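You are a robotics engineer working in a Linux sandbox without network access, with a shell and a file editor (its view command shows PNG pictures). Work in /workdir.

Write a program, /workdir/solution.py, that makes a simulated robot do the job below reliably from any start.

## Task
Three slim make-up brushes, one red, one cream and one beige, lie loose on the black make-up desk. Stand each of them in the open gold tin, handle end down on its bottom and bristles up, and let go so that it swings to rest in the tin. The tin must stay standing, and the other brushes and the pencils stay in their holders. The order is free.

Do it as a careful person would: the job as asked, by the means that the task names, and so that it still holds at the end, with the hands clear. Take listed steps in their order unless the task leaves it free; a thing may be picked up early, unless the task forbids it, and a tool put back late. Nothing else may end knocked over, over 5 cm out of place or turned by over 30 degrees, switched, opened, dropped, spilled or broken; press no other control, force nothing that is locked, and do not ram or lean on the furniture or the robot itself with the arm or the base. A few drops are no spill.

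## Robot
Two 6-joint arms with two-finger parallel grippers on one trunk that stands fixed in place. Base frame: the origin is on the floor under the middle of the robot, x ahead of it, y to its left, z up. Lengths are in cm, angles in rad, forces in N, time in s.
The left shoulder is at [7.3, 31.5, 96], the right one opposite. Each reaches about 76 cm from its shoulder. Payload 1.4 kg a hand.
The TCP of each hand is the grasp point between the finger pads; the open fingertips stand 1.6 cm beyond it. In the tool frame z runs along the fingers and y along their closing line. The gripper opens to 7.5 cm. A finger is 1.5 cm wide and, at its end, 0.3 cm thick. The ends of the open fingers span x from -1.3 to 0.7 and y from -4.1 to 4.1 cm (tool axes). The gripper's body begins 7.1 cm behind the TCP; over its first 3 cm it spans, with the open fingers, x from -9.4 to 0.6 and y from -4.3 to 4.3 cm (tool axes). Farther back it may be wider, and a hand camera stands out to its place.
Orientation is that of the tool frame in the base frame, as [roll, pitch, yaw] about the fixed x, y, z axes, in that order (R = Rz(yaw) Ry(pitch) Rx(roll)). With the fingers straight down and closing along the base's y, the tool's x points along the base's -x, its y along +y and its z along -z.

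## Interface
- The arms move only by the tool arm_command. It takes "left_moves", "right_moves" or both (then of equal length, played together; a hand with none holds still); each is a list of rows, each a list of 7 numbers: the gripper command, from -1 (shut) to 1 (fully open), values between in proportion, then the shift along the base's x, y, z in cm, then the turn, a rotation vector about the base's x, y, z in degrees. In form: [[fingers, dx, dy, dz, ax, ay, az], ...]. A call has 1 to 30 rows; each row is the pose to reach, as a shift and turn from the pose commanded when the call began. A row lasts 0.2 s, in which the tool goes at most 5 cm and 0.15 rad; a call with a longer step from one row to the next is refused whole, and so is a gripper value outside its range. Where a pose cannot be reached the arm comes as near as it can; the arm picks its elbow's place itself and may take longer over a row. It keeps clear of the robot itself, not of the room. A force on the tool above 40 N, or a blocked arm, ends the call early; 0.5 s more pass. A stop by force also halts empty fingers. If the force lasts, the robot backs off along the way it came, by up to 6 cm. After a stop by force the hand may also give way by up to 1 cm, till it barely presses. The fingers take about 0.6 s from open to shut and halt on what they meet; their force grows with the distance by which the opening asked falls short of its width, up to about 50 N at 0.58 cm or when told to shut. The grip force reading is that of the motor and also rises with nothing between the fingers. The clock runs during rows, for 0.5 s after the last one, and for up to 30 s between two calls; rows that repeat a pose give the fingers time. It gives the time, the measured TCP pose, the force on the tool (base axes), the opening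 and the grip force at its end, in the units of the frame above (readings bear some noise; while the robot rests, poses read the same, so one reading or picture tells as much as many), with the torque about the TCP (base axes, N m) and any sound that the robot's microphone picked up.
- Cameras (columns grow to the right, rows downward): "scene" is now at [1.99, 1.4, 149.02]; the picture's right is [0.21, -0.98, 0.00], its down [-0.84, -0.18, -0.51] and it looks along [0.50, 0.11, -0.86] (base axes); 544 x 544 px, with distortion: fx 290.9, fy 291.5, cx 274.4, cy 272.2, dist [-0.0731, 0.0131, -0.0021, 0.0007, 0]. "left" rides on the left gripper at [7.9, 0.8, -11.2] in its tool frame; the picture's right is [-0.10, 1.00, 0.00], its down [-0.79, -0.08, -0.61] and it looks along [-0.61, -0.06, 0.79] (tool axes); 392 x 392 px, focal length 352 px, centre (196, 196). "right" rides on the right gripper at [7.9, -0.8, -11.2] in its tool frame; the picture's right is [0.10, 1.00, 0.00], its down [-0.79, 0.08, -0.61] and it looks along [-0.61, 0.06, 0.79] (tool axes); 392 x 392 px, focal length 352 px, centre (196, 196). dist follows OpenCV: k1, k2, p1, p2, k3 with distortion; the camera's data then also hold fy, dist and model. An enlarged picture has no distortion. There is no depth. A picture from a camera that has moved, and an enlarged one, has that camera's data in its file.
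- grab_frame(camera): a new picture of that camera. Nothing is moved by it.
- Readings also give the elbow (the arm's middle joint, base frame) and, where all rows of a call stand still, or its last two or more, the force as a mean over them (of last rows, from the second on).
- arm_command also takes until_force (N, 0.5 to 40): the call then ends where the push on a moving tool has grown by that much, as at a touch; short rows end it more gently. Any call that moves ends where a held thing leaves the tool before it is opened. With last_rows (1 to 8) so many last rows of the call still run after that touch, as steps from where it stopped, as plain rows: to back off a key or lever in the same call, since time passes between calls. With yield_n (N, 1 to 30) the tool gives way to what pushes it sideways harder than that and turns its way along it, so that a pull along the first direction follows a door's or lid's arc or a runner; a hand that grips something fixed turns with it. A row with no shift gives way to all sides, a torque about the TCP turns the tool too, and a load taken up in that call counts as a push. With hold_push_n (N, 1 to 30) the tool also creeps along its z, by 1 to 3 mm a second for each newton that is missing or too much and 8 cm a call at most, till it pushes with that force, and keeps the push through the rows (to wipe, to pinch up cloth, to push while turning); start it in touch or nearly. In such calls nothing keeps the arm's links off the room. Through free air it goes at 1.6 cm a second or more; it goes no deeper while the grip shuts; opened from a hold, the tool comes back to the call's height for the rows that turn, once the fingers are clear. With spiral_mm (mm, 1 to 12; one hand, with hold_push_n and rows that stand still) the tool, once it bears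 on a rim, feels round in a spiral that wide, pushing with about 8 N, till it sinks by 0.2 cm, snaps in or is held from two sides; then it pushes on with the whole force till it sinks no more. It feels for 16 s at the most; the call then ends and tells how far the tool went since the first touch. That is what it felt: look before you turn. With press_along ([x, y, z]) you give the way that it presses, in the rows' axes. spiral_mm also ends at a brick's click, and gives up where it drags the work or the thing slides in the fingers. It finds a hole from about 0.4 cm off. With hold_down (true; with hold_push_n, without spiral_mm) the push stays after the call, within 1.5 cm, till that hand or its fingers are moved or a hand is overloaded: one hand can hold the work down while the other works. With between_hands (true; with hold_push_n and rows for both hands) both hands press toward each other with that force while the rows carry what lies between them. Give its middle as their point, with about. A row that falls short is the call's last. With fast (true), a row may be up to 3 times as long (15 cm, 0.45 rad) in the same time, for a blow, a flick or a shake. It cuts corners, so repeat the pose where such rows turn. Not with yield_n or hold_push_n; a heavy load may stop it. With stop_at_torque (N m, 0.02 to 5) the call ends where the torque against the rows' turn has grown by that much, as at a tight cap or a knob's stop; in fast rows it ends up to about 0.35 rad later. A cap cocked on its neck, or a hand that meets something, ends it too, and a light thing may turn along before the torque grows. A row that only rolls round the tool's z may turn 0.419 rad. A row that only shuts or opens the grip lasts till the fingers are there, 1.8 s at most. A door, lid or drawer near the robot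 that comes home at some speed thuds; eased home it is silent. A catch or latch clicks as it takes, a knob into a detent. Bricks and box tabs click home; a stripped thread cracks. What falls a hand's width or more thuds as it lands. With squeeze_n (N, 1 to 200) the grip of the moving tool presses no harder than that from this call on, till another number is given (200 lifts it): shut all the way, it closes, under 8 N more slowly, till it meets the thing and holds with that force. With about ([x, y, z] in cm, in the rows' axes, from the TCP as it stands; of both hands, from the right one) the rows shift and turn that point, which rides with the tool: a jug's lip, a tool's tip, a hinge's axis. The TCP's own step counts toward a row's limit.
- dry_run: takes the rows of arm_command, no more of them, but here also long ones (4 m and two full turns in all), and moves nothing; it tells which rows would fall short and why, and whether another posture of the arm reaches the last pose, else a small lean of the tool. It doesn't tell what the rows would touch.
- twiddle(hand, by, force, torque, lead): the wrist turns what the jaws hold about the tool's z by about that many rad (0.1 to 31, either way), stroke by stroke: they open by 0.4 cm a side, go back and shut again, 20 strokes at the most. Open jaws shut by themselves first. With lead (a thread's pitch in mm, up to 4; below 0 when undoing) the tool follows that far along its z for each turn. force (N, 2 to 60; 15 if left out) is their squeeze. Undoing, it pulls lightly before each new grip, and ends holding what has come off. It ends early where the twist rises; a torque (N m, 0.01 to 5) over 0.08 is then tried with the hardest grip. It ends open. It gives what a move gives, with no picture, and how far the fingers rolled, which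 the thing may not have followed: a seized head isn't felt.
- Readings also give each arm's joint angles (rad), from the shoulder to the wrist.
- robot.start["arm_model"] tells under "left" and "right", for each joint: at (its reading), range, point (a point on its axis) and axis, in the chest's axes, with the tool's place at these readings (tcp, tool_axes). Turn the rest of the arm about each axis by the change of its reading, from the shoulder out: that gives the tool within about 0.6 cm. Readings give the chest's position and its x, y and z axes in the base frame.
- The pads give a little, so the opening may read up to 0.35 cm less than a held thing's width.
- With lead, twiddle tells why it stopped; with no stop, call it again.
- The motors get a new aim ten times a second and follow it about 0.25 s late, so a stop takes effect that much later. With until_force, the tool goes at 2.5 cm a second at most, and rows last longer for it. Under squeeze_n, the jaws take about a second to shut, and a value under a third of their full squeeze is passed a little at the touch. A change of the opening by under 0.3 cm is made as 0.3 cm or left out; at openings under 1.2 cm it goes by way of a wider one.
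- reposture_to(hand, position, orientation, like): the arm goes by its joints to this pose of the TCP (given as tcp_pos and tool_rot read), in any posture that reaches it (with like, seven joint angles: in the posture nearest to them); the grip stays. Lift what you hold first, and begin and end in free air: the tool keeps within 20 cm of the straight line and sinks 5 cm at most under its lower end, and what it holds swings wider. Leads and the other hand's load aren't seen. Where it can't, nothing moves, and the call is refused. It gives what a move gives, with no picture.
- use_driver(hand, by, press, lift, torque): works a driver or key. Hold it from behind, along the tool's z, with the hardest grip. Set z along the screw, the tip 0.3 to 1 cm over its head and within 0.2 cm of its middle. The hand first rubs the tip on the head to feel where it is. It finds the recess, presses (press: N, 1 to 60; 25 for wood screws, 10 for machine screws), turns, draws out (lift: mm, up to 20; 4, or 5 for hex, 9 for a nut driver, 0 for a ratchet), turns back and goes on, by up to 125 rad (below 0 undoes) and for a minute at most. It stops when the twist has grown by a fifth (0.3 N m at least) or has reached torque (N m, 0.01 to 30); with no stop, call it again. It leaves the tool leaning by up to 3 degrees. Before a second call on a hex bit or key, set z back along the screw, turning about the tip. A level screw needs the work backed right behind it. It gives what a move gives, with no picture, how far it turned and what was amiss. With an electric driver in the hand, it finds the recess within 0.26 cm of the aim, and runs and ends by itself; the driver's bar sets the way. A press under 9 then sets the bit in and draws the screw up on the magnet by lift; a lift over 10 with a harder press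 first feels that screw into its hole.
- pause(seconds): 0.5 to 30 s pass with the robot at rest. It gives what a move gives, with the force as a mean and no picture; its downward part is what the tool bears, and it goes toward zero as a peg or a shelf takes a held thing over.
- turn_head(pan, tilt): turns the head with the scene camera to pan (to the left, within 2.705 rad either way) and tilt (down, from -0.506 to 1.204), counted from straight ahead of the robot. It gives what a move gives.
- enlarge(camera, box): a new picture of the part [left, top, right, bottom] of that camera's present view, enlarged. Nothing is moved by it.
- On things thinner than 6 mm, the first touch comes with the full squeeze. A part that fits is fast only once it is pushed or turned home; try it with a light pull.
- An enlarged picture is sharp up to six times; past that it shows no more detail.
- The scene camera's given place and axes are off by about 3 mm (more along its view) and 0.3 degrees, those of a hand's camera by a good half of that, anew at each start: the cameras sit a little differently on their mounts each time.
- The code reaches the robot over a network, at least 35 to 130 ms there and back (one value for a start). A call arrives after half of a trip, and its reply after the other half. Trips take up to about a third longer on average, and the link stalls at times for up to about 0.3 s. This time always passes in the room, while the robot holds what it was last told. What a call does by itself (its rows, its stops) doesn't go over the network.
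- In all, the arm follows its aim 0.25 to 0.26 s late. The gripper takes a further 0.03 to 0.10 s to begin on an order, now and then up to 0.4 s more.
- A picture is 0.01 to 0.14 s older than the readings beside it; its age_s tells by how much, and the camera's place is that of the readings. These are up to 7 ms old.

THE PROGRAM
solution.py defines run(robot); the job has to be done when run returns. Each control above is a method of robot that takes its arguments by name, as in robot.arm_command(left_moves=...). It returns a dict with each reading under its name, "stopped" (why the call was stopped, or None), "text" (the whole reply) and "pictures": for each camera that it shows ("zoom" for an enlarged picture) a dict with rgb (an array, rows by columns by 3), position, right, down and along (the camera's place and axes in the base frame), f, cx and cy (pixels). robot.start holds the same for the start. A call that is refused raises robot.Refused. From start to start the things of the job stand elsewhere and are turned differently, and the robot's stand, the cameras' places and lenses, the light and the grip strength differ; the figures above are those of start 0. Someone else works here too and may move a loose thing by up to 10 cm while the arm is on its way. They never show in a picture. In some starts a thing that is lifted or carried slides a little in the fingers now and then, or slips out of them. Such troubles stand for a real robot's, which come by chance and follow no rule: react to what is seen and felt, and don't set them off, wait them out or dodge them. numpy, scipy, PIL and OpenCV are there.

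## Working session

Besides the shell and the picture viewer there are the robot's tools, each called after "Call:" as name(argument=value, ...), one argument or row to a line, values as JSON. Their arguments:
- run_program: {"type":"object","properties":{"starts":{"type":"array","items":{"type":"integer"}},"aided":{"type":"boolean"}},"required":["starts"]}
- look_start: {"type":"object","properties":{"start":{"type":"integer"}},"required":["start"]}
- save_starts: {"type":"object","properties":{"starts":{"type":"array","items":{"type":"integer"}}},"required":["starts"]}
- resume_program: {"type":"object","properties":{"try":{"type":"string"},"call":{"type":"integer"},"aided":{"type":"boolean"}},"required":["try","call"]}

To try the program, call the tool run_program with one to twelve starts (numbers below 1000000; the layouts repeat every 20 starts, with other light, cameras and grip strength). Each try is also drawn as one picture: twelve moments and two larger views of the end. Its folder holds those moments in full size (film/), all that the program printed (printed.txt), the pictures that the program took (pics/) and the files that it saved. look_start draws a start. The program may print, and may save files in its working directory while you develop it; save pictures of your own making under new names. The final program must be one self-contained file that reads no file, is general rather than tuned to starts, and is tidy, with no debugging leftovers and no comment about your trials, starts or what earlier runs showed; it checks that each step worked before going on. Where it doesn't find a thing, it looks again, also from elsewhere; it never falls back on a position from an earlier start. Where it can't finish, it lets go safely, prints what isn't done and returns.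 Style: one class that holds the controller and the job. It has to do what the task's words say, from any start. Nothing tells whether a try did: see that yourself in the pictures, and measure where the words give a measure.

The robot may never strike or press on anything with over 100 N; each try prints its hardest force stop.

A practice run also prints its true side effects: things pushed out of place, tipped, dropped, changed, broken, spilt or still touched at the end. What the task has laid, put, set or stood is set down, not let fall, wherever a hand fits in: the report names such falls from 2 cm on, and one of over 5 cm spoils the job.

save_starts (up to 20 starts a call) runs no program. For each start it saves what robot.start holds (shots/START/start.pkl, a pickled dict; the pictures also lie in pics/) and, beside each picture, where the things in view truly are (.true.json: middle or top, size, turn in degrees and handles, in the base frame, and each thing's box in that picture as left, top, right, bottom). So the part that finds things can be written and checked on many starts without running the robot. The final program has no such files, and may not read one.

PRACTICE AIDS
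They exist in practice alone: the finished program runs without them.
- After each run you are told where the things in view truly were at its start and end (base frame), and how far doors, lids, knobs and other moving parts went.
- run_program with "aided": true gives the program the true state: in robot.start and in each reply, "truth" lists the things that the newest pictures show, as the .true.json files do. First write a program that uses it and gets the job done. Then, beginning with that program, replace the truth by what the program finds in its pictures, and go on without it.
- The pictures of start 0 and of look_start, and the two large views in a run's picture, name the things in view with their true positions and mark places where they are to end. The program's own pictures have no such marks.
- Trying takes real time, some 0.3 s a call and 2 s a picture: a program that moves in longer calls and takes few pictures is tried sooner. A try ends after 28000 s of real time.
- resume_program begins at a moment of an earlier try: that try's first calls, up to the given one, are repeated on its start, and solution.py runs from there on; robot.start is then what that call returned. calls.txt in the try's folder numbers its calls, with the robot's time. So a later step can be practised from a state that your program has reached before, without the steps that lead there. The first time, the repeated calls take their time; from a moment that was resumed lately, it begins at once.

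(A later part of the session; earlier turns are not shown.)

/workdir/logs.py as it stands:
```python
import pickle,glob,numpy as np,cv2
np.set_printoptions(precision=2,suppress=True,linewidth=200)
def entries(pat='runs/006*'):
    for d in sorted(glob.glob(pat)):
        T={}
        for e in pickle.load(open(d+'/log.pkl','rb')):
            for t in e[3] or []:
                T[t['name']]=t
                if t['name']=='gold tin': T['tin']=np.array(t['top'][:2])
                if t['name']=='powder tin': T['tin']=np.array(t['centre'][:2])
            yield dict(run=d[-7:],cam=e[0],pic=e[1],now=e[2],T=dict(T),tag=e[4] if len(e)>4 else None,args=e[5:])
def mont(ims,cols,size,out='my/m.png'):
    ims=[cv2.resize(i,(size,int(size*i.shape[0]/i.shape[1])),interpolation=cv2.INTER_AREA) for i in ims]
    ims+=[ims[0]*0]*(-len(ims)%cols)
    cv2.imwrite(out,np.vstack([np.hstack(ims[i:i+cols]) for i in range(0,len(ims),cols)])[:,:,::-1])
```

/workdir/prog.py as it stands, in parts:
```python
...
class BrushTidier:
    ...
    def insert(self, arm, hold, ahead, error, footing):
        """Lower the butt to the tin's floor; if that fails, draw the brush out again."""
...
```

Call:
run_program(
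  starts=[40,41,43,44,46,47,48,49,50,52,56,57],
  aided=true,
)

```text
start 40: the program ran to its end; ended at 160 s after 139 calls; force stops 0; side effects: none; picture: runs/008_start40/film.png
truly, at the start (base frame, cm): blending brush middle [51.1, 24.2, 74.5], turned 0.0 degrees; gold tin top [66.0, 13.8, 74.4], turned 48.0 degrees; brow brush middle [52.0, 4.0, 74.5], turned 0.0 degrees; eyeshadow brush middle [44.6, 13.4, 74.5], turned 0.0 degrees; foundation cap middle [44.9, -14.1, 83.0], turned 8.0 degrees; foundation bottle middle [44.9, -14.1, 78.3], turned 8.0 degrees; perfume cap middle [41.2, -19.2, 78.6], turned 20.0 degrees; perfume bottle middle [41.2, -19.2, 75.9], turned 20.0 degrees; face mist bottle middle [45.4, -25.6, 79.9], turned -8.0 degrees; kabuki brush middle [51.2, -21.7, 77.5], turned 0.0 degrees; lash glue box middle [56.8, -15.5, 75.0], turned 5.0 degrees; powder brush middle [66.0, -0.7, 82.7], turned 2.0 degrees; blotting paper pack middle [48.4, -30.4, 74.2], turned 28.0 degrees; body balm jar lid middle [56.3, 45.4, 80.5], turned 0.0 degrees; powder compact lid middle [44.1, -34.2, 75.4], turned to -0.0 degrees (shut 0.0, open 125.0); powder compact middle [44.1, -34.2, 74.5], turned 10.0 degrees
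truly, at the end (base frame, cm): blending brush middle [51.1, 24.2, 74.5], turned 0.0 degrees; gold tin top [66.1, 13.8, 74.4], turned 48.0 degrees; brow brush middle [52.0, 4.0, 74.5], turned 0.0 degrees; eyeshadow brush middle [67.9, 12.9, 81.9], turned 79.0 degrees; string light button middle [6.1, 47.2, 109.2], slid to -0.0 (shut 0.0, open 0.3); face mist pump middle [45.4, -25.6, 87.3], slid to -0.0 (shut 0.0, open 0.5); perfume cap middle [41.2, -19.2, 78.6], turned 20.0 degrees; face mist bottle middle [45.4, -25.6, 79.9], turned -8.0 degrees; foundation cap middle [44.9, -14.1, 83.0], turned 8.0 degrees; perfume bottle middle [41.2, -19.2, 75.9], turned 20.0 degrees; blush brush middle [49.3, 63.2, 82.7], turned -1.0 degrees; powder compact lid middle [44.1, -34.2, 75.4], turned to -0.0 degrees (shut 0.0, open 125.0); powder compact middle [44.1, -34.2, 74.5], turned 10.0 degrees; foundation bottle middle [44.9, -14.1, 78.3], turned 8.0 degrees; kabuki brush middle [51.2, -21.7, 77.5], turned 0.0 degrees; blotting paper pack middle [48.4, -30.4, 74.2], turned 28.0 degrees
truly, parts that move: powder compact lid turns from 0 (shut) to 125 (open) degrees: -0 at the start, -0 to -0 on the way, -0 at the end; face mist pump slides from 0 (shut) to 5 (open) mm: -0 at the start, -0 to -0 on the way, -0 at the end; string light button slides from 0 (shut) to 3 (open) mm: -0 at the start, -0 to -0 on the way, -0 at the end; bulb mirror button slides from 0 (shut) to 3 (open) mm: -0 at the start, -0 to -0 on the way, -0 at the end; far tower top drawer slides from 0 (shut) to 270 (open) mm: 0 at the start, 0 to 0 on the way, 0 at the end
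Setback: the brush does not lie where it was seen.
Setback: the brush does not lie where it was seen.
Setback: the brush does not lie where it was seen.
Setback: the brush does not lie where it was seen.
Setback: the brush does not lie where it was seen.
Setback: the brush does not lie where it was seen.
Not done: only 1 of 3 brushes are known to stand in the tin.

start 41: the program ran to its end; ended at 271 s after 239 calls; force stops 0; side effects: none; picture: runs/008_start41/film.png
truly, at the start (base frame, cm): blending brush middle [51.1, 24.2, 74.5], turned 0.0 degrees; gold tin top [65.2, 12.0, 74.4], turned 162.0 degrees; brow brush middle [52.0, 4.0, 74.5], turned 0.0 degrees; eyeshadow brush middle [44.6, 13.4, 74.5], turned 0.0 degrees; foundation cap middle [44.9, -14.1, 83.0], turned 8.0 degrees; foundation bottle middle [44.9, -14.1, 78.3], turned 8.0 degrees; perfume cap middle [41.2, -19.2, 78.6], turned 20.0 degrees; perfume bottle middle [41.2, -19.2, 75.9], turned 20.0 degrees; body balm jar lid middle [56.3, 45.4, 80.5], turned 0.0 degrees; body balm jar middle [56.3, 45.4, 77.6], turned 0.0 degrees; face mist bottle middle [45.4, -25.6, 79.9], turned -8.0 degrees; kabuki brush middle [51.2, -21.7, 77.5], turned 0.0 degrees; powder tin middle [65.2, 12.0, 78.1], turned 162.0 degrees; lash glue box middle [56.8, -15.5, 75.0], turned 5.0 degrees; contour brush middle [55.6, 58.5, 82.2], turned 2.0 degrees; powder brush middle [66.0, -0.7, 82.7], turned 2.0 degrees
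truly, at the end (base frame, cm): blending brush middle [67.6, 12.5, 82.5], turned 78.0 degrees; gold tin top [65.3, 12.0, 74.4], turned 162.0 degrees; brow brush middle [66.8, 10.7, 81.9], turned 106.0 degrees; eyeshadow brush middle [67.2, 11.6, 81.9], turned 79.0 degrees; string light button middle [6.1, 47.2, 109.2], slid to -0.0 (shut 0.0, open 0.3); face mist pump middle [45.4, -25.6, 87.3], slid to -0.0 (shut 0.0, open 0.5); perfume cap middle [41.2, -19.2, 78.6], turned 20.0 degrees; face mist bottle middle [45.4, -25.6, 79.9], turned -8.0 degrees; foundation cap middle [44.9, -14.1, 83.0], turned 8.0 degrees; blush brush middle [49.3, 63.2, 82.7], turned -1.0 degrees; perfume bottle middle [41.2, -19.2, 75.9], turned 20.0 degrees; powder compact lid middle [44.1, -34.2, 75.4], turned to -0.0 degrees (shut 0.0, open 125.0); powder compact middle [44.1, -34.2, 74.5], turned 10.0 degrees; foundation bottle middle [44.9, -14.1, 78.3], turned 8.0 degrees; blotting paper pack middle [48.4, -30.4, 74.2], turned 28.0 degrees; eyeshadow palette lid middle [38.1, 71.3, 75.4], turned to -0.0 degrees (shut 0.0, open 125.0)
truly, parts that move: string light button slides from 0 (shut) to 3 (open) mm: -0 at the start, -0 to -0 on the way, -0 at the end; powder compact lid turns from 0 (shut) to 125 (open) degrees: -0 at the start, -0 to -0 on the way, -0 at the end; bulb mirror button slides from 0 (shut) to 3 (open) mm: -0 at the start, -0 to -0 on the way, -0 at the end; far tower top drawer slides from 0 (shut) to 270 (open) mm: 0 at the start, 0 to 0 on the way, 0 at the end; face mist pump slides from 0 (shut) to 5 (open) mm: -0 at the start, -0 to -0 on the way, -0 at the end; eyeshadow palette lid turns from 0 (shut) to 125 (open) degrees: -0 at the start, -0 to -0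 on the way, -0 at the end
Setback: the brush has shifted too far in the fingers.
All three brushes stand in the tin.

start 43: the program ran to its end; ended at 271 s after 232 calls; force stops 0; side effects: none; picture: runs/008_start43/film.png
truly, at the start (base frame, cm): blending brush middle [46.1, 19.2, 74.5], turned 0.0 degrees; gold tin top [54.6, 14.4, 74.4], turned 2.0 degrees; brow brush middle [47.0, -1.0, 74.5], turned 0.0 degrees; eyeshadow brush middle [39.6, 8.4, 74.5], turned 0.0 degrees; foundation cap middle [39.9, -19.1, 83.0], turned 8.0 degrees; foundation bottle middle [39.9, -19.1, 78.3], turned 8.0 degrees; perfume cap middle [36.2, -24.2, 78.6], turned 20.0 degrees; perfume bottle middle [36.2, -24.2, 75.9], turned 20.0 degrees; face mist bottle middle [40.4, -30.6, 79.9], turned -8.0 degrees; kabuki brush middle [46.2, -26.7, 77.5], turned 0.0 degrees; body balm jar lid middle [51.3, 40.4, 80.5], turned 0.0 degrees; lash glue box middle [51.8, -20.5, 75.0], turned 5.0 degrees; body balm jar middle [51.3, 40.4, 77.6], turned 0.0 degrees; powder tin middle [54.6, 14.4, 78.1], turned 2.0 degrees; contour brush middle [50.6, 53.5, 82.2], turned 2.0 degrees; blush brush middle [44.3, 58.2, 82.7], turned -1.0 degrees
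truly, at the end (base frame, cm): blending brush middle [57.2, 14.6, 82.5], turned 89.0 degrees; brow brush middle [56.3, 12.9, 81.9], turned 75.0 degrees; eyeshadow brush middle [56.7, 13.8, 81.9], turned 113.0 degrees; face mist pump middle [40.4, -30.6, 87.3], slid to -0.0 (shut 0.0, open 0.5); foundation cap middle [39.9, -19.1, 83.0], turned 8.0 degrees; perfume cap middle [36.2, -24.2, 78.6], turned 20.0 degrees; blush brush middle [44.3, 58.2, 82.7], turned -1.0 degrees; string light button middle [1.1, 42.2, 109.2], slid to -0.0 (shut 0.0, open 0.3); face mist bottle middle [40.4, -30.6, 79.9], turned -8.0 degrees; perfume bottle middle [36.2, -24.2, 75.9], turned 20.0 degrees; foundation bottle middle [39.9, -19.1, 78.3], turned 8.0 degrees; powder compact lid middle [39.1, -39.2, 75.4], turned to -0.0 degrees (shut 0.0, open 125.0); contour brush middle [50.6, 53.5, 82.2], turned 2.0 degrees; kabuki brush middle [46.2, -26.7, 77.5], turned 0.0 degrees; fan brush middle [50.1, 59.2, 83.4], turned -2.0 degrees; eyeshadow palette lid middle [33.1, 66.3, 75.4], turned to -0.0 degrees (shut 0.0, open 125.0)
truly, parts that move: face mist pump slides from 0 (shut) to 5 (open) mm: -0 at the start, -0 to -0 on the way, -0 at the end; string light button slides from 0 (shut) to 3 (open) mm: -0 at the start, -0 to -0 on the way, -0 at the end; eyeshadow palette lid turns from 0 (shut) to 125 (open) degrees: -0 at the start, -0 to -0 on the way, -0 at the end; powder compact lid turns from 0 (shut) to 125 (open) degrees: -0 at the start, -0 to -0 on the way, -0 at the end; bulb mirror button slides from 0 (shut) to 3 (open) mm: -0 at the start, -0 to -0 on the way, -0 at the end; far tower top drawer slides from 0 (shut) to 270 (open) mm: 0 at the start, 0 to 0 on the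 way, 0 at the end
Setback: the brush does not lie where it was seen.
All three brushes stand in the tin.

start 44: the program ran to its end; ended at 211 s after 190 calls; force stops 0; side effects: none; picture: runs/008_start44/film.png
truly, at the start (base frame, cm): blending brush middle [46.1, 24.2, 74.5], turned 0.0 degrees; gold tin top [56.9, 21.5, 74.4], turned 94.0 degrees; brow brush middle [47.0, 4.0, 74.5], turned 0.0 degrees; eyeshadow brush middle [39.6, 13.4, 74.5], turned 0.0 degrees; foundation cap middle [39.9, -14.1, 83.0], turned 8.0 degrees; foundation bottle middle [39.9, -14.1, 78.3], turned 8.0 degrees; perfume cap middle [36.2, -19.2, 78.6], turned 20.0 degrees; face mist pump middle [40.4, -25.6, 87.3], slid to -0.0 (shut 0.0, open 0.5); perfume bottle middle [36.2, -19.2, 75.9], turned 20.0 degrees; face mist bottle middle [40.4, -25.6, 79.9], turned -8.0 degrees; body balm jar lid middle [51.3, 45.4, 80.5], turned 0.0 degrees; kabuki brush middle [46.2, -21.7, 77.5], turned 0.0 degrees; powder brush middle [61.0, -0.7, 82.7], turned 2.0 degrees; powder tin middle [56.9, 21.5, 78.1], turned 94.0 degrees; body balm jar middle [51.3, 45.4, 77.6], turned 0.0 degrees; lash glue box middle [51.8, -15.5, 75.0], turned 5.0 degrees
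truly, at the end (base frame, cm): blending brush middle [59.7, 22.3, 82.4], turned 101.0 degrees; gold tin top [57.5, 21.4, 74.4], turned 94.0 degrees; brow brush middle [59.3, 20.4, 82.0], turned 162.0 degrees; eyeshadow brush middle [59.5, 21.3, 81.9], turned 86.0 degrees; face mist pump middle [40.4, -25.6, 87.3], slid to -0.0 (shut 0.0, open 0.5); string light button middle [1.1, 47.2, 109.2], slid to -0.0 (shut 0.0, open 0.3); perfume cap middle [36.2, -19.2, 78.6], turned 20.0 degrees; face mist bottle middle [40.4, -25.6, 79.9], turned -8.0 degrees; foundation cap middle [39.9, -14.1, 83.0], turned 8.0 degrees; blush brush middle [44.3, 63.2, 82.7], turned -1.0 degrees; perfume bottle middle [36.2, -19.2, 75.9], turned 20.0 degrees; powder compact lid middle [39.1, -34.2, 75.4], turned to -0.0 degrees (shut 0.0, open 125.0); powder compact middle [39.1, -34.2, 74.5], turned 10.0 degrees; foundation bottle middle [39.9, -14.1, 78.3], turned 8.0 degrees; contour brush middle [50.6, 58.5, 82.2], turned 2.0 degrees; kabuki brush middle [46.2, -21.7, 77.5], turned 0.0 degrees
truly, parts that move: face mist pump slides from 0 (shut) to 5 (open) mm: -0 at the start, -0 to -0 on the way, -0 at the end; string light button slides from 0 (shut) to 3 (open) mm: -0 at the start, -0 to -0 on the way, -0 at the end; eyeshadow palette lid turns from 0 (shut) to 125 (open) degrees: -0 at the start, -0 to -0 on the way, -0 at the end; powder compact lid turns from 0 (shut) to 125 (open) degrees: -0 at the start, -0 to -0 on the way, -0 at the end; bulb mirror button slides from 0 (shut) to 3 (open) mm: -0 at the start, -0 to -0 on the way, -0 at the end; far tower top drawer slides from 0 (shut) to 270 (open) mm: 0 at the start, 0 to 0 on the way, 0 at the end
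Setback: the brush does not lie where it was seen.
All three brushes stand in the tin.

start 46: the program ran to its end; ended at 161 s after 136 calls; force stops 6, the hardest at 40 N; side effects: none; picture: runs/008_start46/film.png
truly, at the start (base frame, cm): blending brush middle [46.1, 24.2, 74.5], turned 0.0 degrees; gold tin top [53.4, 13.8, 74.4], turned -46.0 degrees; brow brush middle [47.0, 4.0, 74.5], turned 0.0 degrees; eyeshadow brush middle [39.6, 13.4, 74.5], turned 0.0 degrees; foundation cap middle [39.9, -14.1, 83.0], turned 8.0 degrees; foundation bottle middle [39.9, -14.1, 78.3], turned 8.0 degrees; perfume cap middle [36.2, -19.2, 78.6], turned 20.0 degrees; face mist pump middle [40.4, -25.6, 87.3], slid to -0.0 (shut 0.0, open 0.5); perfume bottle middle [36.2, -19.2, 75.9], turned 20.0 degrees; face mist bottle middle [40.4, -25.6, 79.9], turned -8.0 degrees; kabuki brush middle [46.2, -21.7, 77.5], turned 0.0 degrees; lash glue box middle [51.8, -15.5, 75.0], turned 5.0 degrees; lipstick cap middle [48.8, -26.1, 79.4], turned 0.0 degrees; mascara wand middle [52.2, -26.0, 81.9], turned 0.0 degrees; powder brush middle [61.0, -0.7, 82.7], turned 2.0 degrees; mascara wand middle [52.3, -28.8, 81.4], turned 0.0 degrees
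truly, at the end (base frame, cm): blending brush middle [56.0, 13.7, 82.6], turned 125.0 degrees; brow brush middle [47.0, 4.0, 74.5], turned 0.0 degrees; eyeshadow brush middle [55.5, 12.9, 81.9], turned 68.0 degrees; powder brush middle [61.0, -0.7, 82.7], turned 2.0 degrees; cheek brush middle [64.4, -1.0, 81.2], turned 0.0 degrees; foundation cap middle [39.9, -14.1, 83.0], turned 8.0 degrees; foundation bottle middle [39.9, -14.1, 78.3], turned 8.0 degrees; powder tin middle [53.7, 13.7, 78.1], turned -47.0 degrees; lash glue box middle [51.8, -15.5, 75.0], turned 5.0 degrees; brush pot middle [65.4, -3.4, 77.5], turned 2.0 degrees; face mist pump middle [40.4, -25.6, 87.3], slid to -0.0 (shut 0.0, open 0.5); kabuki brush middle [46.2, -21.7, 77.5], turned 0.0 degrees; stipple brush middle [69.3, -0.8, 81.4], turned -1.0 degrees; perfume cap middle [36.2, -19.2, 78.6], turned 20.0 degrees; perfume bottle middle [36.2, -19.2, 75.9], turned 20.0 degrees; mascara wand middle [52.2, -26.0, 81.9], turned 0.0 degrees
truly, parts that move: face mist pump slides from 0 (shut) to 5 (open) mm: -0 at the start, -0 to -0 on the way, -0 at the end; powder compact lid turns from 0 (shut) to 125 (open) degrees: -0 at the start, -0 to -0 on the way, -0 at the end; far tower top drawer slides from 0 (shut) to 270 (open) mm: 0 at the start, 0 to 0 on the way, 0 at the end
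Setback: the brush does not lie where it was seen.
Setback: stopped in row 4 (left hand): the force on the tool passed its limit at 40 N (the readings are from after the stop); the commanded pose is now the measured one.
Setback: stopped in row 3 (left hand): the force on the tool passed its limit at 40 N (the readings are from after the stop); the commanded pose is now the measured one.
Setback: stopped in row 4 (left hand): the force on the tool passed its limit at 40 N (the readings are from after the stop); the commanded pose is now the measured one.
Setback: stopped in row 3 (left hand): the force on the tool passed its limit at 40 N (the readings are from after the stop); the commanded pose is now the measured one.
Setback: stopped in row 2 (left hand): the force on the tool passed its limit at 40 N (the readings are from after the stop); the commanded pose is now the measured one.
Not done: only 2 of 3 brushes are known to stand in the tin.

start 47: the program ran to its end; ended at 201 s after 175 calls; force stops 0; side effects: none; picture: runs/008_start47/film.png
truly, at the start (base frame, cm): blending brush middle [46.1, 24.2, 74.5], turned 0.0 degrees; gold tin top [57.9, 19.4, 74.4], turned -96.0 degrees; brow brush middle [47.0, 4.0, 74.5], turned 0.0 degrees; eyeshadow brush middle [39.6, 13.4, 74.5], turned 0.0 degrees; foundation cap middle [39.9, -14.1, 83.0], turned 8.0 degrees; foundation bottle middle [39.9, -14.1, 78.3], turned 8.0 degrees; perfume cap middle [36.2, -19.2, 78.6], turned 20.0 degrees; perfume bottle middle [36.2, -19.2, 75.9], turned 20.0 degrees; face mist bottle middle [40.4, -25.6, 79.9], turned -8.0 degrees; kabuki brush middle [46.2, -21.7, 77.5], turned 0.0 degrees; body balm jar lid middle [51.3, 45.4, 80.5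], turned 0.0 degrees; lash glue box middle [51.8, -15.5, 75.0], turned 5.0 degrees; string light button middle [1.1, 47.2, 109.2], slid to -0.0 (shut 0.0, open 0.3); body balm jar middle [51.3, 45.4, 77.6], turned 0.0 degrees; powder tin middle [57.9, 19.4, 78.1], turned -96.0 degrees; blotting paper pack middle [43.4, -30.4, 74.2], turned 28.0 degrees
truly, at the end (base frame, cm): blending brush middle [60.2, 20.6, 82.5], turned 95.0 degrees; gold tin top [58.3, 19.3, 74.4], turned -96.0 degrees; brow brush middle [60.2, 18.5, 81.8], turned 120.0 degrees; eyeshadow brush middle [60.3, 19.6, 81.9], turned 87.0 degrees; face mist pump middle [40.4, -25.6, 87.3], slid to -0.0 (shut 0.0, open 0.5); string light button middle [1.1, 47.2, 109.2], slid to -0.0 (shut 0.0, open 0.3); perfume cap middle [36.2, -19.2, 78.6], turned 20.0 degrees; face mist bottle middle [40.4, -25.6, 79.9], turned -8.0 degrees; foundation cap middle [39.9, -14.1, 83.0], turned 8.0 degrees; blush brush middle [44.3, 63.2, 82.7], turned -1.0 degrees; perfume bottle middle [36.2, -19.2, 75.9], turned 20.0 degrees; powder compact lid middle [39.1, -34.2, 75.4], turned to -0.0 degrees (shut 0.0, open 125.0); powder compact middle [39.1, -34.2, 74.5], turned 10.0 degrees; foundation bottle middle [39.9, -14.1, 78.3], turned 8.0 degrees; contour brush middle [50.6, 58.5, 82.2], turned 2.0 degrees; kabuki brush middle [46.2, -21.7, 77.5], turned 0.0 degrees
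truly, parts that move: string light button slides from 0 (shut) to 3 (open) mm: -0 at the start, -0 to -0 on the way, -0 at the end; powder compact lid turns from 0 (shut) to 125 (open) degrees: -0 at the start, -0 to -0 on the way, -0 at the end; bulb mirror button slides from 0 (shut) to 3 (open) mm: -0 at the start, -0 to -0 on the way, -0 at the end; far tower top drawer slides from 0 (shut) to 270 (open) mm: 0 at the start, 0 to 0 on the way, 0 at the end; face mist pump slides from 0 (shut) to 5 (open) mm: -0 at the start, -0 to -0 on the way, -0 at the end
All three brushes stand in the tin.

start 48: the program ran to its end; ended at 202 s after 178 calls; force stops 0; side effects: none; picture: runs/008_start48/film.png
truly, at the start (base frame, cm): blending brush middle [46.1, 24.2, 74.5], turned 0.0 degrees; brow brush middle [47.0, 4.0, 74.5], turned 0.0 degrees; eyeshadow brush middle [39.6, 13.4, 74.5], turned 0.0 degrees; foundation cap middle [39.9, -14.1, 83.0], turned 8.0 degrees; blush brush middle [44.3, 63.2, 82.7], turned -1.0 degrees; eyeshadow palette lid middle [33.1, 71.3, 75.4], turned to -0.0 degrees (shut 0.0, open 125.0); foundation bottle middle [39.9, -14.1, 78.3], turned 8.0 degrees; eyeshadow palette middle [33.1, 71.3, 74.5], turned 20.0 degrees; perfume cap middle [36.2, -19.2, 78.6], turned 20.0 degrees; brush holder middle [45.9, 60.6, 78.2], turned 8.0 degrees; perfume bottle middle [36.2, -19.2, 75.9], turned 20.0 degrees; fan brush middle [50.1, 64.2, 83.4], turned -2.0 degrees; face mist pump middle [40.4, -25.6, 87.3], slid to -0.0 (shut 0.0, open 0.5); contour brush middle [50.6, 58.5, 82.2], turned 2.0 degrees; face mist bottle middle [40.4, -25.6, 79.9], turned -8.0 degrees; kabuki brush middle [46.2, -21.7,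 77.5], turned 0.0 degrees
truly, at the end (base frame, cm): blending brush middle [58.5, 13.9, 82.5], turned 94.0 degrees; brow brush middle [57.9, 12.0, 81.9], turned 151.0 degrees; eyeshadow brush middle [58.2, 13.0, 81.9], turned 78.0 degrees; face mist pump middle [40.4, -25.6, 87.3], slid to -0.0 (shut 0.0, open 0.5); string light button middle [1.1, 47.2, 109.2], slid to -0.0 (shut 0.0, open 0.3); perfume cap middle [36.2, -19.2, 78.6], turned 20.0 degrees; face mist bottle middle [40.4, -25.6, 79.9], turned -8.0 degrees; foundation cap middle [39.9, -14.1, 83.0], turned 8.0 degrees; blush brush middle [44.3, 63.2, 82.7], turned -1.0 degrees; perfume bottle middle [36.2, -19.2, 75.9], turned 20.0 degrees; powder compact lid middle [39.1, -34.2, 75.4], turned to -0.0 degrees (shut 0.0, open 125.0); powder compact middle [39.1, -34.2, 74.5], turned 10.0 degrees; foundation bottle middle [39.9, -14.1, 78.3], turned 8.0 degrees; contour brush middle [50.6, 58.5, 82.2], turned 2.0 degrees; kabuki brush middle [46.2, -21.7, 77.5], turned 0.0 degrees; lipstick cap middle [48.8, -26.1, 79.4], turned 0.0 degrees
truly, parts that move: eyeshadow palette lid turns from 0 (shut) to 125 (open) degrees: -0 at the start, -0 to -0 on the way, -0 at the end; face mist pump slides from 0 (shut) to 5 (open) mm: -0 at the start, -0 to -0 on the way, -0 at the end; string light button slides from 0 (shut) to 3 (open) mm: -0 at the start, -0 to -0 on the way, -0 at the end; powder compact lid turns from 0 (shut) to 125 (open) degrees: -0 at the start, -0 to -0 on the way, -0 at the end; bulb mirror button slides from 0 (shut) to 3 (open) mm: -0 at the start, -0 to -0 on the way, -0 at the end
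All three brushes stand in the tin.

start 49: the program ran to its end; ended at 231 s after 204 calls; force stops 0; side effects: none; picture: runs/008_start49/film.png
truly, at the start (base frame, cm): blending brush middle [51.1, 24.2, 74.5], turned 0.0 degrees; gold tin top [65.1, 15.0, 74.4], turned -120.0 degrees; brow brush middle [52.0, 4.0, 74.5], turned 0.0 degrees; eyeshadow brush middle [44.6, 13.4, 74.5], turned 0.0 degrees; foundation cap middle [44.9, -14.1, 83.0], turned 8.0 degrees; perfume cap middle [41.2, -19.2, 78.6], turned 20.0 degrees; foundation bottle middle [44.9, -14.1, 78.3], turned 8.0 degrees; face mist pump middle [45.4, -25.6, 87.3], slid to -0.0 (shut 0.0, open 0.5); perfume bottle middle [41.2, -19.2, 75.9], turned 20.0 degrees; face mist bottle middle [45.4, -25.6, 79.9], turned -8.0 degrees; string light button middle [6.1, 47.2, 109.2], slid to -0.0 (shut 0.0, open 0.3); kabuki brush middle [51.2, -21.7, 77.5], turned 0.0 degrees; lipstick cap middle [53.8, -26.1, 79.4], turned 0.0 degrees; lash glue box middle [56.8, -15.5, 75.0], turned 5.0 degrees; powder compact lid middle [44.1, -34.2, 75.4], turned to -0.0 degrees (shut 0.0, open 125.0); blotting paper pack middle [48.4, -30.4, 74.2], turned 28.0 degrees
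truly, at the end (base frame, cm): blending brush middle [67.4, 14.6, 82.3], turned 82.0 degrees; gold tin top [65.2, 15.0, 74.4], turned -120.0 degrees; brow brush middle [66.7, 13.7, 81.9], turned 75.0 degrees; eyeshadow brush middle [63.8, 16.9, 82.8], turned -156.0 degrees; string light button middle [6.1, 47.2, 109.2], slid to -0.0 (shut 0.0, open 0.3); face mist pump middle [45.4, -25.6, 87.3], slid to -0.0 (shut 0.0, open 0.5); perfume cap middle [41.2, -19.2, 78.6], turned 20.0 degrees; face mist bottle middle [45.4, -25.6, 79.9], turned -8.0 degrees; foundation cap middle [44.9, -14.1, 83.0], turned 8.0 degrees; blush brush middle [49.3, 63.2, 82.7], turned -1.0 degrees; perfume bottle middle [41.2, -19.2, 75.9], turned 20.0 degrees; powder compact lid middle [44.1, -34.2, 75.4], turned to -0.0 degrees (shut 0.0, open 125.0); powder compact middle [44.1, -34.2, 74.5], turned 10.0 degrees; foundation bottle middle [44.9, -14.1, 78.3], turned 8.0 degrees; eyeshadow palette lid middle [38.1, 71.3, 75.4], turned to -0.0 degrees (shut 0.0, open 125.0); blotting paper pack middle [48.4, -30.4, 74.2], turned 28.0 degrees
truly, parts that move: face mist pump slides from 0 (shut) to 5 (open) mm: -0 at the start, -0 to -0 on the way, -0 at the end; string light button slides from 0 (shut) to 3 (open) mm: -0 at the start, -0 to -0 on the way, -0 at the end; powder compact lid turns from 0 (shut) to 125 (open) degrees: -0 at the start, -0 to -0 on the way, -0 at the end; eyeshadow palette lid turns from 0 (shut) to 125 (open) degrees: -0 at the start, -0 to -0 on the way, -0 at the end; bulb mirror button slides from 0 (shut) to 3 (open) mm: -0 at the start, -0 to -0 on the way, -0 at the end; far tower top drawer slides from 0 (shut) to 270 (open) mm: 0 at the start, 0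 to 0 on the way, 0 at the end
Setback: the brush is not under the hand.
All three brushes stand in the tin.

start 50: the program ran to its end; ended at 168 s after 149 calls; force stops 0; side effects: none; picture: runs/008_start50/film.png
truly, at the start (base frame, cm): blending brush middle [46.1, 24.2, 74.5], turned 0.0 degrees; gold tin top [56.3, 29.0, 74.4], turned -151.0 degrees; brow brush middle [47.0, 4.0, 74.5], turned 0.0 degrees; eyeshadow brush middle [39.6, 13.4, 74.5], turned 0.0 degrees; foundation cap middle [39.9, -14.1, 83.0], turned 8.0 degrees; foundation bottle middle [39.9, -14.1, 78.3], turned 8.0 degrees; perfume cap middle [36.2, -19.2, 78.6], turned 20.0 degrees; perfume bottle middle [36.2, -19.2, 75.9], turned 20.0 degrees; body balm jar lid middle [51.3, 45.4, 80.5], turned 0.0 degrees; face mist bottle middle [40.4, -25.6, 79.9], turned -8.0 degrees; powder tin middle [56.3, 29.0, 78.1], turned -151.0 degrees; kabuki brush middle [46.2, -21.7, 77.5], turned 0.0 degrees; powder brush middle [61.0, -0.7, 82.7], turned 2.0 degrees; string light button middle [1.1, 47.2, 109.2], slid to -0.0 (shut 0.0, open 0.3); cheek brush middle [64.4, -1.0, 81.2], turned 0.0 degrees; blotting paper pack middle [43.4, -30.4, 74.2], turned 28.0 degrees
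truly, at the end (base frame, cm): blending brush middle [58.1, 30.8, 82.4], turned 90.0 degrees; gold tin top [56.8, 29.0, 74.4], turned -152.0 degrees; brow brush middle [46.9, 4.3, 74.5], turned 0.0 degrees; eyeshadow brush middle [58.6, 29.9, 81.9], turned 95.0 degrees; foundation bottle middle [39.9, -14.1, 78.3], turned 8.0 degrees; foundation cap middle [39.9, -14.1, 83.0], turned 8.0 degrees; lash glue box middle [51.8, -15.5, 75.0], turned 5.0 degrees; face mist pump middle [40.4, -25.6, 87.3], slid to -0.0 (shut 0.0, open 0.5); stipple brush middle [69.3, -0.8, 81.4], turned -1.0 degrees; kabuki brush middle [46.2, -21.7, 77.5], turned 0.0 degrees; perfume cap middle [36.2, -19.2, 78.6], turned 20.0 degrees; perfume bottle middle [36.2, -19.2, 75.9], turned 20.0 degrees; face mist bottle middle [40.4, -25.6, 79.9], turned -8.0 degrees; lip pencil cap middle [69.5, -13.7, 87.4], turned 0.0 degrees; lip pencil middle [70.5, -14.0, 81.3], turned 0.0 degrees; lipstick cap middle [48.8, -26.1, 79.4], turned 0.0 degrees
truly, parts that move: string light button slides from 0 (shut) to 3 (open) mm: -0 at the start, -0 to -0 on the way, -0 at the end; powder compact lid turns from 0 (shut) to 125 (open) degrees: -0 at the start, -0 to -0 on the way, -0 at the end; eyeshadow palette lid turns from 0 (shut) to 125 (open) degrees: -0 at the start, -0 to -0 on the way, -0 at the end; bulb mirror button slides from 0 (shut) to 3 (open) mm: -0 at the start, -0 to -0 on the way, -0 at the end; near tower top drawer slides from 0 (shut) to 270 (open) mm: 0 at the start, 0 to 0 on the way, 0 at the end; face mist pump slides from 0 (shut) to 5 (open) mm: -0 at the start, -0 to -0 on the way, -0 at the end
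Setback: the brush does not lie where it was seen.
Setback: there is no clear path for the hand.
Setback: there is no clear path for the hand.
Setback: there is no clear path for the hand.
Setback: there is no clear path for the hand.
Setback: there is no clear path for the hand.
Setback: there is no clear path for the hand.
Not done: only 2 of 3 brushes are known to stand in the tin.

start 52: the program ran to its end; ended at 218 s after 183 calls; force stops 0; side effects: none; picture: runs/008_start52/film.png
truly, at the start (base frame, cm): blending brush middle [46.1, 24.2, 74.5], turned 0.0 degrees; gold tin top [56.0, 15.4, 74.4], turned 46.0 degrees; brow brush middle [47.0, 4.0, 74.5], turned 0.0 degrees; eyeshadow brush middle [39.6, 13.4, 74.5], turned 0.0 degrees; foundation cap middle [39.9, -14.1, 83.0], turned 8.0 degrees; foundation bottle middle [39.9, -14.1, 78.3], turned 8.0 degrees; perfume cap middle [36.2, -19.2, 78.6], turned 20.0 degrees; perfume bottle middle [36.2, -19.2, 75.9], turned 20.0 degrees; face mist bottle middle [40.4, -25.6, 79.9], turned -8.0 degrees; kabuki brush middle [46.2, -21.7, 77.5], turned 0.0 degrees; powder tin middle [56.0, 15.4, 78.1], turned 46.0 degrees; lash glue box middle [51.8, -15.5, 75.0], turned 5.0 degrees; body balm jar lid middle [51.3, 45.4, 80.5], turned 0.0 degrees; body balm jar middle [51.3, 45.4, 77.6], turned 0.0 degrees; blotting paper pack middle [43.4, -30.4, 74.2], turned 28.0 degrees; powder compact lid middle [39.1, -34.2, 75.4], turned to -0.0 degrees (shut 0.0, open 125.0)
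truly, at the end (base frame, cm): blending brush middle [58.6, 15.4, 82.4], turned 69.0 degrees; brow brush middle [57.8, 13.7, 82.2], turned 73.0 degrees; eyeshadow brush middle [58.2, 14.5, 81.9], turned 89.0 degrees; face mist pump middle [40.4, -25.6, 87.3], slid to -0.0 (shut 0.0, open 0.5); perfume cap middle [36.2, -19.2, 78.6], turned 20.0 degrees; face mist bottle middle [40.4, -25.6, 79.9], turned -8.0 degrees; foundation cap middle [39.9, -14.1, 83.0], turned 8.0 degrees; blush brush middle [44.3, 63.2, 82.7], turned -1.0 degrees; perfume bottle middle [36.2, -19.2, 75.9], turned 20.0 degrees; powder compact lid middle [39.1, -34.2, 75.4], turned to -0.0 degrees (shut 0.0, open 125.0); powder compact middle [39.1, -34.2, 74.5], turned 10.0 degrees; foundation bottle middle [39.9, -14.1, 78.3], turned 8.0 degrees; contour brush middle [50.6, 58.5, 82.2], turned 2.0 degrees; kabuki brush middle [46.2, -21.7, 77.5], turned 0.0 degrees; lipstick cap middle [48.8, -26.1, 79.4], turned 0.0 degrees; mascara wand middle [52.2, -26.0, 81.9], turned 0.0 degrees
truly, parts that move: powder compact lid turns from 0 (shut) to 125 (open) degrees: -0 at the start, -0 to -0 on the way, -0 at the end; eyeshadow palette lid turns from 0 (shut) to 125 (open) degrees: -0 at the start, -0 to -0 on the way, -0 at the end; bulb mirror button slides from 0 (shut) to 3 (open) mm: -0 at the start, -0 to -0 on the way, -0 at the end; near tower top drawer slides from 0 (shut) to 270 (open) mm: -0 at the start, -0 to -0 on the way, -0 at the end; face mist pump slides from 0 (shut) to 5 (open) mm: -0 at the start, -0 to -0 on the way, -0 at the end
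All three brushes stand in the tin.

start 56: the program ran to its end; ended at 210 s after 186 calls; force stops 0; side effects: none; picture: runs/008_start56/film.png
truly, at the start (base frame, cm): blending brush middle [46.1, 19.2, 74.5], turned 0.0 degrees; gold tin top [61.0, 18.9, 74.4], turned -82.0 degrees; brow brush middle [47.0, -1.0, 74.5], turned 0.0 degrees; eyeshadow brush middle [39.6, 8.4, 74.5], turned 0.0 degrees; foundation cap middle [39.9, -19.1, 83.0], turned 8.0 degrees; foundation bottle middle [39.9, -19.1, 78.3], turned 8.0 degrees; perfume cap middle [36.2, -24.2, 78.6], turned 20.0 degrees; body balm jar lid middle [51.3, 40.4, 80.5], turned 0.0 degrees; perfume bottle middle [36.2, -24.2, 75.9], turned 20.0 degrees; face mist pump middle [40.4, -30.6, 87.3], slid to -0.0 (shut 0.0, open 0.5); body balm jar middle [51.3, 40.4, 77.6], turned 0.0 degrees; powder brush middle [61.0, -5.7, 82.7], turned 2.0 degrees; kabuki brush middle [46.2, -26.7, 77.5], turned 0.0 degrees; face mist bottle middle [40.4, -30.6, 79.9], turned -8.0 degrees; contour brush middle [50.6, 53.5, 82.2], turned 2.0 degrees; lash glue box middle [51.8, -20.5, 75.0], turned 5.0 degrees
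truly, at the end (base frame, cm): blending brush middle [63.1, 20.6, 82.6], turned 106.0 degrees; gold tin top [61.4, 19.0, 74.4], turned -83.0 degrees; brow brush middle [63.5, 18.5, 81.9], turned 93.0 degrees; eyeshadow brush middle [63.3, 19.7, 81.9], turned 106.0 degrees; face mist pump middle [40.4, -30.6, 87.3], slid to -0.0 (shut 0.0, open 0.5); foundation cap middle [39.9, -19.1, 83.0], turned 8.0 degrees; perfume cap middle [36.2, -24.2, 78.6], turned 20.0 degrees; blush brush middle [44.3, 58.2, 82.7], turned -1.0 degrees; string light button middle [1.1, 42.2, 109.2], slid to -0.0 (shut 0.0, open 0.3); face mist bottle middle [40.4, -30.6, 79.9], turned -8.0 degrees; perfume bottle middle [36.2, -24.2, 75.9], turned 20.0 degrees; foundation bottle middle [39.9, -19.1, 78.3], turned 8.0 degrees; powder compact lid middle [39.1, -39.2, 75.4], turned to -0.0 degrees (shut 0.0, open 125.0); kabuki brush middle [46.2, -26.7, 77.5], turned 0.0 degrees; eyeshadow palette lid middle [33.1, 66.3, 75.4], turned to -0.0 degrees (shut 0.0, open 125.0); contour brush middle [50.6, 53.5, 82.2], turned 2.0 degrees
truly, parts that move: face mist pump slides from 0 (shut) to 5 (open) mm: -0 at the start, -0 to -0 on the way, -0 at the end; string light button slides from 0 (shut) to 3 (open) mm: -0 at the start, -0 to -0 on the way, -0 at the end; eyeshadow palette lid turns from 0 (shut) to 125 (open) degrees: -0 at the start, -0 to -0 on the way, -0 at the end; powder compact lid turns from 0 (shut) to 125 (open) degrees: -0 at the start, -0 to -0 on the way, -0 at the end; bulb mirror button slides from 0 (shut) to 3 (open) mm: -0 at the start, -0 to -0 on the way, -0 at the end; far tower top drawer slides from 0 (shut) to 270 (open) mm: 0 at the start, 0 to 0 on the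 way, 0 at the end
Setback: the brush does not lie where it was seen.
All three brushes stand in the tin.

start 57: the program ran to its end; ended at 199 s after 172 calls; force stops 0; side effects: none; picture: runs/008_start57/film.png
truly, at the start (base frame, cm): blending brush middle [46.1, 19.2, 74.5], turned 0.0 degrees; gold tin top [53.3, 8.1, 74.4], turned -89.0 degrees; brow brush middle [47.0, -1.0, 74.5], turned 0.0 degrees; eyeshadow brush middle [39.6, 8.4, 74.5], turned 0.0 degrees; foundation cap middle [39.9, -19.1, 83.0], turned 8.0 degrees; foundation bottle middle [39.9, -19.1, 78.3], turned 8.0 degrees; perfume cap middle [36.2, -24.2, 78.6], turned 20.0 degrees; perfume bottle middle [36.2, -24.2, 75.9], turned 20.0 degrees; body balm jar lid middle [51.3, 40.4, 80.5], turned 0.0 degrees; powder tin middle [53.3, 8.1, 78.1], turned -89.0 degrees; face mist bottle middle [40.4, -30.6, 79.9], turned -8.0 degrees; kabuki brush middle [46.2, -26.7, 77.5], turned 0.0 degrees; body balm jar middle [51.3, 40.4, 77.6], turned 0.0 degrees; lash glue box middle [51.8, -20.5, 75.0], turned 5.0 degrees; string light button middle [1.1, 42.2, 109.2], slid to -0.0 (shut 0.0, open 0.3); contour brush middle [50.6, 53.5, 82.2], turned 2.0 degrees
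truly, at the end (base frame, cm): blending brush middle [55.9, 8.2, 82.4], turned 85.0 degrees; brow brush middle [47.0, -1.0, 74.5], turned 0.0 degrees; eyeshadow brush middle [55.6, 7.3, 81.9], turned -167.0 degrees; face mist pump middle [40.4, -30.6, 87.3], slid to -0.0 (shut 0.0, open 0.5); foundation cap middle [39.9, -19.1, 83.0], turned 8.0 degrees; perfume cap middle [36.2, -24.2, 78.6], turned 20.0 degrees; blush brush middle [44.3, 58.2, 82.7], turned -1.0 degrees; string light button middle [1.1, 42.2, 109.2], slid to -0.0 (shut 0.0, open 0.3); face mist bottle middle [40.4, -30.6, 79.9], turned -8.0 degrees; perfume bottle middle [36.2, -24.2, 75.9], turned 20.0 degrees; foundation bottle middle [39.9, -19.1, 78.3], turned 8.0 degrees; powder compact lid middle [39.1, -39.2, 75.4], turned to -0.0 degrees (shut 0.0, open 125.0); kabuki brush middle [46.2, -26.7, 77.5], turned 0.0 degrees; eyeshadow palette lid middle [33.1, 66.3, 75.4], turned to -0.0 degrees (shut 0.0, open 125.0); contour brush middle [50.6, 53.5, 82.2], turned 2.0 degrees; fan brush middle [50.1, 59.2, 83.4], turned -2.0 degrees
truly, parts that move: string light button slides from 0 (shut) to 3 (open) mm: -0 at the start, -0 to -0 on the way, -0 at the end; eyeshadow palette lid turns from 0 (shut) to 125 (open) degrees: -0 at the start, -0 to -0 on the way, -0 at the end; powder compact lid turns from 0 (shut) to 125 (open) degrees: -0 at the start, -0 to -0 on the way, -0 at the end; bulb mirror button slides from 0 (shut) to 3 (open) mm: -0 at the start, -0 to -0 on the way, -0 at the end; far tower top drawer slides from 0 (shut) to 270 (open) mm: 0 at the start, 0 to 0 on the way, 0 at the end; face mist pump slides from 0 (shut) to 5 (open) mm: -0 at the start, -0 to -0 on the way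, -0 at the end
Setback: the brush is not under the hand.
Setback: there is no clear path for the hand.
Setback: there is no clear path for the hand.
Setback: there is no clear path for the hand.
Setback: there is no clear path for the hand.
Setback: there is no clear path for the hand.
Setback: there is no clear path for the hand.
Not done: only 2 of 3 brushes are known to stand in the tin.
```

```bash
cd /workdir && for s in 46 50 57; do echo == $s; awk '/^< plan_shift/{buf=""} {buf=buf"\n"$0} END{print buf}' runs/008_start$s/out.txt | grep -v '^! \(pick\|survey\)\|^> survey\|lower' | cut -c1-250 | sed -n 3,22p; done; echo == 40; grep -B3 '^! refind' runs/008_start40/out.txt | cut -c1-200 | head -4; echo == 41;  grep -B9 '^! stand' runs/008_start41/out.txt | cut -c1-200
```

```text
== 46
> pick {'arm': {'hand': 'left', 'opening': 2.6}, 'hold': {'butt': [12.4, 0.0, -1.21], 'way': [0.98, 0.0, -0.17], 'along': 13, 'tilt': -10, 'facing': 1}, 'opening': 4.0, 'ease': 2.68}
< plan_path 102.5407386119598  0.0s
  #121 147.3 left 27 [47.08, 0.11, 82.79] [-8.4, 5.4, 0.0] 4.03  
> refind {'butt': [46.98, 12.25, 74.5], 'way': [-0.0, 1.0, 0.0], 'evidence': -0.52, 'sure': True, 'sides': [0.99, 0.95]} 2.5
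  #122 left pick/refind [('ble', [56.0, 13.7, 82.6], 27), ('bro', [47.0, 4.0, 74.5], 90), ('eye', [55.5, 12.9, 81.9], 30), ('pow', [53.7, 13.7, 78.1], 0)]
< refind {'butt': [46.98, 9.15, 74.5], 'way': [-0.01, 1.0, 0.0]}  0.1s
  #123 148.5 left 2 [47.45, -3.39, 78.76] [-8.5, 8.5, 0.5] 4.03  
> refind {'butt': [46.98, 9.15, 74.5], 'way': [-0.01, 1.0, 0.0]} 1.0
  #124 left pick/refind [('ble', [56.0, 13.7, 82.6], 27), ('bro', [47.0, 4.0, 74.5], 90), ('eye', [55.5, 12.9, 81.9], 30), ('pow', [53.7, 13.7, 78.1], 0)]
! refind RuntimeError('the brush does not lie where it was seen')
> recover
> let_go
  #125 149.5 left 1 [47.07, -3.09, 78.54] [-9.7, 8.1, 1.4] 4.03  
  #126 150.8 left 5 [47.57, -3.17, 79.61] [4.4, -3.7, -2.2] 4.03 stopped in row 4 (left hand): the force on the tool passed its limit at 40 N (the readings are from after the stop); the commanded pose is now the measured one ['stops so far: 1, the ha
! let_go RuntimeError('stopped in row 4 (left hand): the force on the tool passed its limit at 40 N (the readings are from after the stop); the commanded pose is now the measured one')
! recover RuntimeError('stopped in row 4 (left hand): the force on the tool passed its limit at 40 N (the readings are from after the stop); the commanded pose is now the measured one')
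> recover
> let_go
  #127 151.6 left 1 [47.46, -3.08, 79.9] [8.9, -6.5, -1.1] 4.03  ['stops so far: 1, the hardest at 40 N']
  #128 152.8 left 5 [47.81, -3.19, 80.29] [0.6, -0.9, -0.7] 4.03 stopped in row 3 (left hand): the force on the tool passed its limit at 40 N (the readings are from after the stop); the commanded pose is now the measured one ['stops so far: 2, the ha
== 50
> pick {'arm': {'hand': 'left', 'opening': 2.6}, 'hold': {'butt': [8.6, 0.0, 1.05], 'way': [1.0, 0.0, 0.0], 'along': 9, 'tilt': 0, 'facing': 1}, 'opening': 4.0, 'ease': 3.0}
< plan_path 100.99999225833247  0.0s
  #118 134.9 left 23 [46.3, 3.72, 83.02] [-11.7, 9.9, -1.2] 4.03  
> refind {'butt': [46.39, 12.2, 74.5], 'way': [-0.01, 1.0, 0.0], 'evidence': -0.48, 'sure': True, 'sides': [1.0, 0.96]} 2.5
  #119 left pick/refind [('ble', [58.1, 30.8, 82.4], 30), ('gol', [56.8, 29.0, 74.4], None), ('bro', [47.0, 4.0, 74.5], 90), ('eye', [58.6, 29.9, 81.9], 30), ('pow', [56.8, 29.0, 78.1], 0)]
< refind {'butt': [47.71, 9.82, 74.5], 'way': [0.05, 1.0, 0.0]}  0.1s
  #120 136.3 left 2 [47.25, 1.39, 78.36] [-10.5, 9.2, 0.4] 4.03  
> refind {'butt': [47.71, 9.82, 74.5], 'way': [0.05, 1.0, 0.0]} 1.0
  #121 left pick/refind [('ble', [58.1, 30.8, 82.4], 30), ('gol', [56.8, 29.0, 74.4], None), ('bro', [47.0, 4.0, 74.5], 90), ('eye', [58.6, 29.9, 81.9], 30), ('pow', [56.8, 29.0, 78.1], 0)]
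< refind {'butt': [48.0, 9.46, 74.5], 'way': [0.05, 1.0, 0.0]}  0.0s
  #122 137.4 left 2 [47.61, 1.02, 76.56] [0.2, -0.5, -0.2] 4.03  
  #123 138.3 left 2 [47.7, 0.93, 76.2] [-5.9, 4.8, 0.2] 4.03  
  #124 139.3 left 2 [47.71, 0.87, 75.62] [1.1, -2.1, 2.1] 4.03  
  #125 140.3 left 2 [47.73, 0.87, 75.58] [0.2, 0.1, 2.5] 4.03  
  #126 141.3 left 2 [47.8, 0.81, 75.56] [5.5, -4.0, 4.0] 4.03  
LAGS pick True [0.41 0.57 0.5  0.97 1.46]
> refind {'butt': [48.0, 9.46, 74.5], 'way': [0.05, 1.0, 0.0]} 1.0
  #127 left pick/refind [('ble', [58.1, 30.8, 82.4], 30), ('gol', [56.8, 29.0, 74.4], None), ('bro', [47.0, 4.0, 74.5], 90), ('eye', [58.6, 29.9, 81.9], 30), ('pow', [56.8, 29.0, 78.1], 0)]
< refind {'butt': [48.1, 9.85, 74.5], 'way': [0.05, 1.0, 0.0]}  0.0s
  #128 142.4 left 1 [48.13, 0.72, 75.52] [5.3, -4.2, 3.4] 0.84  
== 57
> pick {'arm': {'hand': 'left', 'opening': 4.0}, 'hold': {'butt': [8.46, 0.0, -0.51], 'way': [0.98, 0.0, -0.17], 'along': 9, 'tilt': -10, 'facing': 1}, 'opening': 4.0, 'ease': 2.58}
< plan_path None  0.0s
> recover
== 40
LAGS pick True [0.68 0.62 0.72 1.04 1.51]
> refind {'butt': [51.02, 32.07, 74.5], 'way': [-0.01, 1.0, 0.0]} 1.0
  #61 left pick/refind [('ble', [51.1, 24.2, 74.5], 90), ('gol', [66.1, 13.8, 74.4], None), ('bro', [52.0, 4.0, 74.5], 90), ('eye', [67.9, 12.9, 81.9], 31), ('pow', [66.1, 13.8, 78.1], 0)]
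! refind RuntimeError('the brush does not lie where it was seen')
== 41
  #176 195.9 left 2 [58.51, 16.17, 87.79] [-0.2, 0.2, 2.7] 0.83  
  #177 196.9 left 2 [58.58, 16.18, 87.31] [0.1, -0.3, 1.1] 0.83  
  #178 197.9 left 2 [58.74, 16.13, 87.21] [-1.6, 0.2, 2.1] 0.83  
< lower True lag 1.15 [58.18 16.21 74.65]
LAGS gauge True [0.75 0.68 0.63 0.77 0.74 0.76 1.15]
  #179 zoom stand/gauge [('ble', [67.6, 12.4, 82.5], 28), ('gol', [65.3, 12.0, 74.4], None), ('bro', [60.3, 15.9, 82.4], 4), ('eye', [67.2, 11.4, 81.9], 31), ('pow', [65.3, 12.0, 78.1], 0)]
  #180 199.6 left 5 [58.74, 16.07, 96.88] [0.4, 0.7, -3.2] 0.83  
< find_butt [61.46, 15.44, 74.0]  0.1s
< gauge [3.28, -0.77, -0.65]  0.2s
! stand RuntimeError('the brush has shifted too far in the fingers')
```

```bash
cd /workdir && cat > l2.py <<'E'
import pickle,glob,numpy as np,cv2
from logs import mont
def ent(pat):
    for d in sorted(glob.glob('runs/'+pat)):
        try: L=pickle.load(open(d+'/log.pkl','rb'))
        except FileNotFoundError: continue
        for e in L: e['run']=d[5:].replace('start',''); e['tag']='/'.join(e['stack']); yield e
def lab(e,size=300,txt=''):
    im=np.ascontiguousarray(cv2.resize(np.asarray(e['pic']['rgb']),(size,size),interpolation=cv2.INTER_AREA)); cv2.putText(im,'%s #%d %s'%(e['run'],e['n'],txt),(3,14),0,.5,(0,255,0),1); return im
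E
cat > /tmp/r.py <<'E'
import sys; sys.path.insert(0,'.')
from l2 import *
from prog import *
ims=[]; cnt={}
for e in ent(sys.argv[1]):
    if e['tag'].endswith('refind') and 'res' not in e:
        cnt[e['run']]=cnt.get(e['run'],0)+1
        if cnt[e['run']]<3: ims.append(lab(e))
    if e['tag'].endswith('gauge') and 'args' in e and (e['res'] is None or norm(np.subtract(e['res'],e['args'][0])[:2])>2): ims.append(lab(e))
mont(ims,5,300)
E
python /tmp/r.py '008*'
```

```text
(no output)
```

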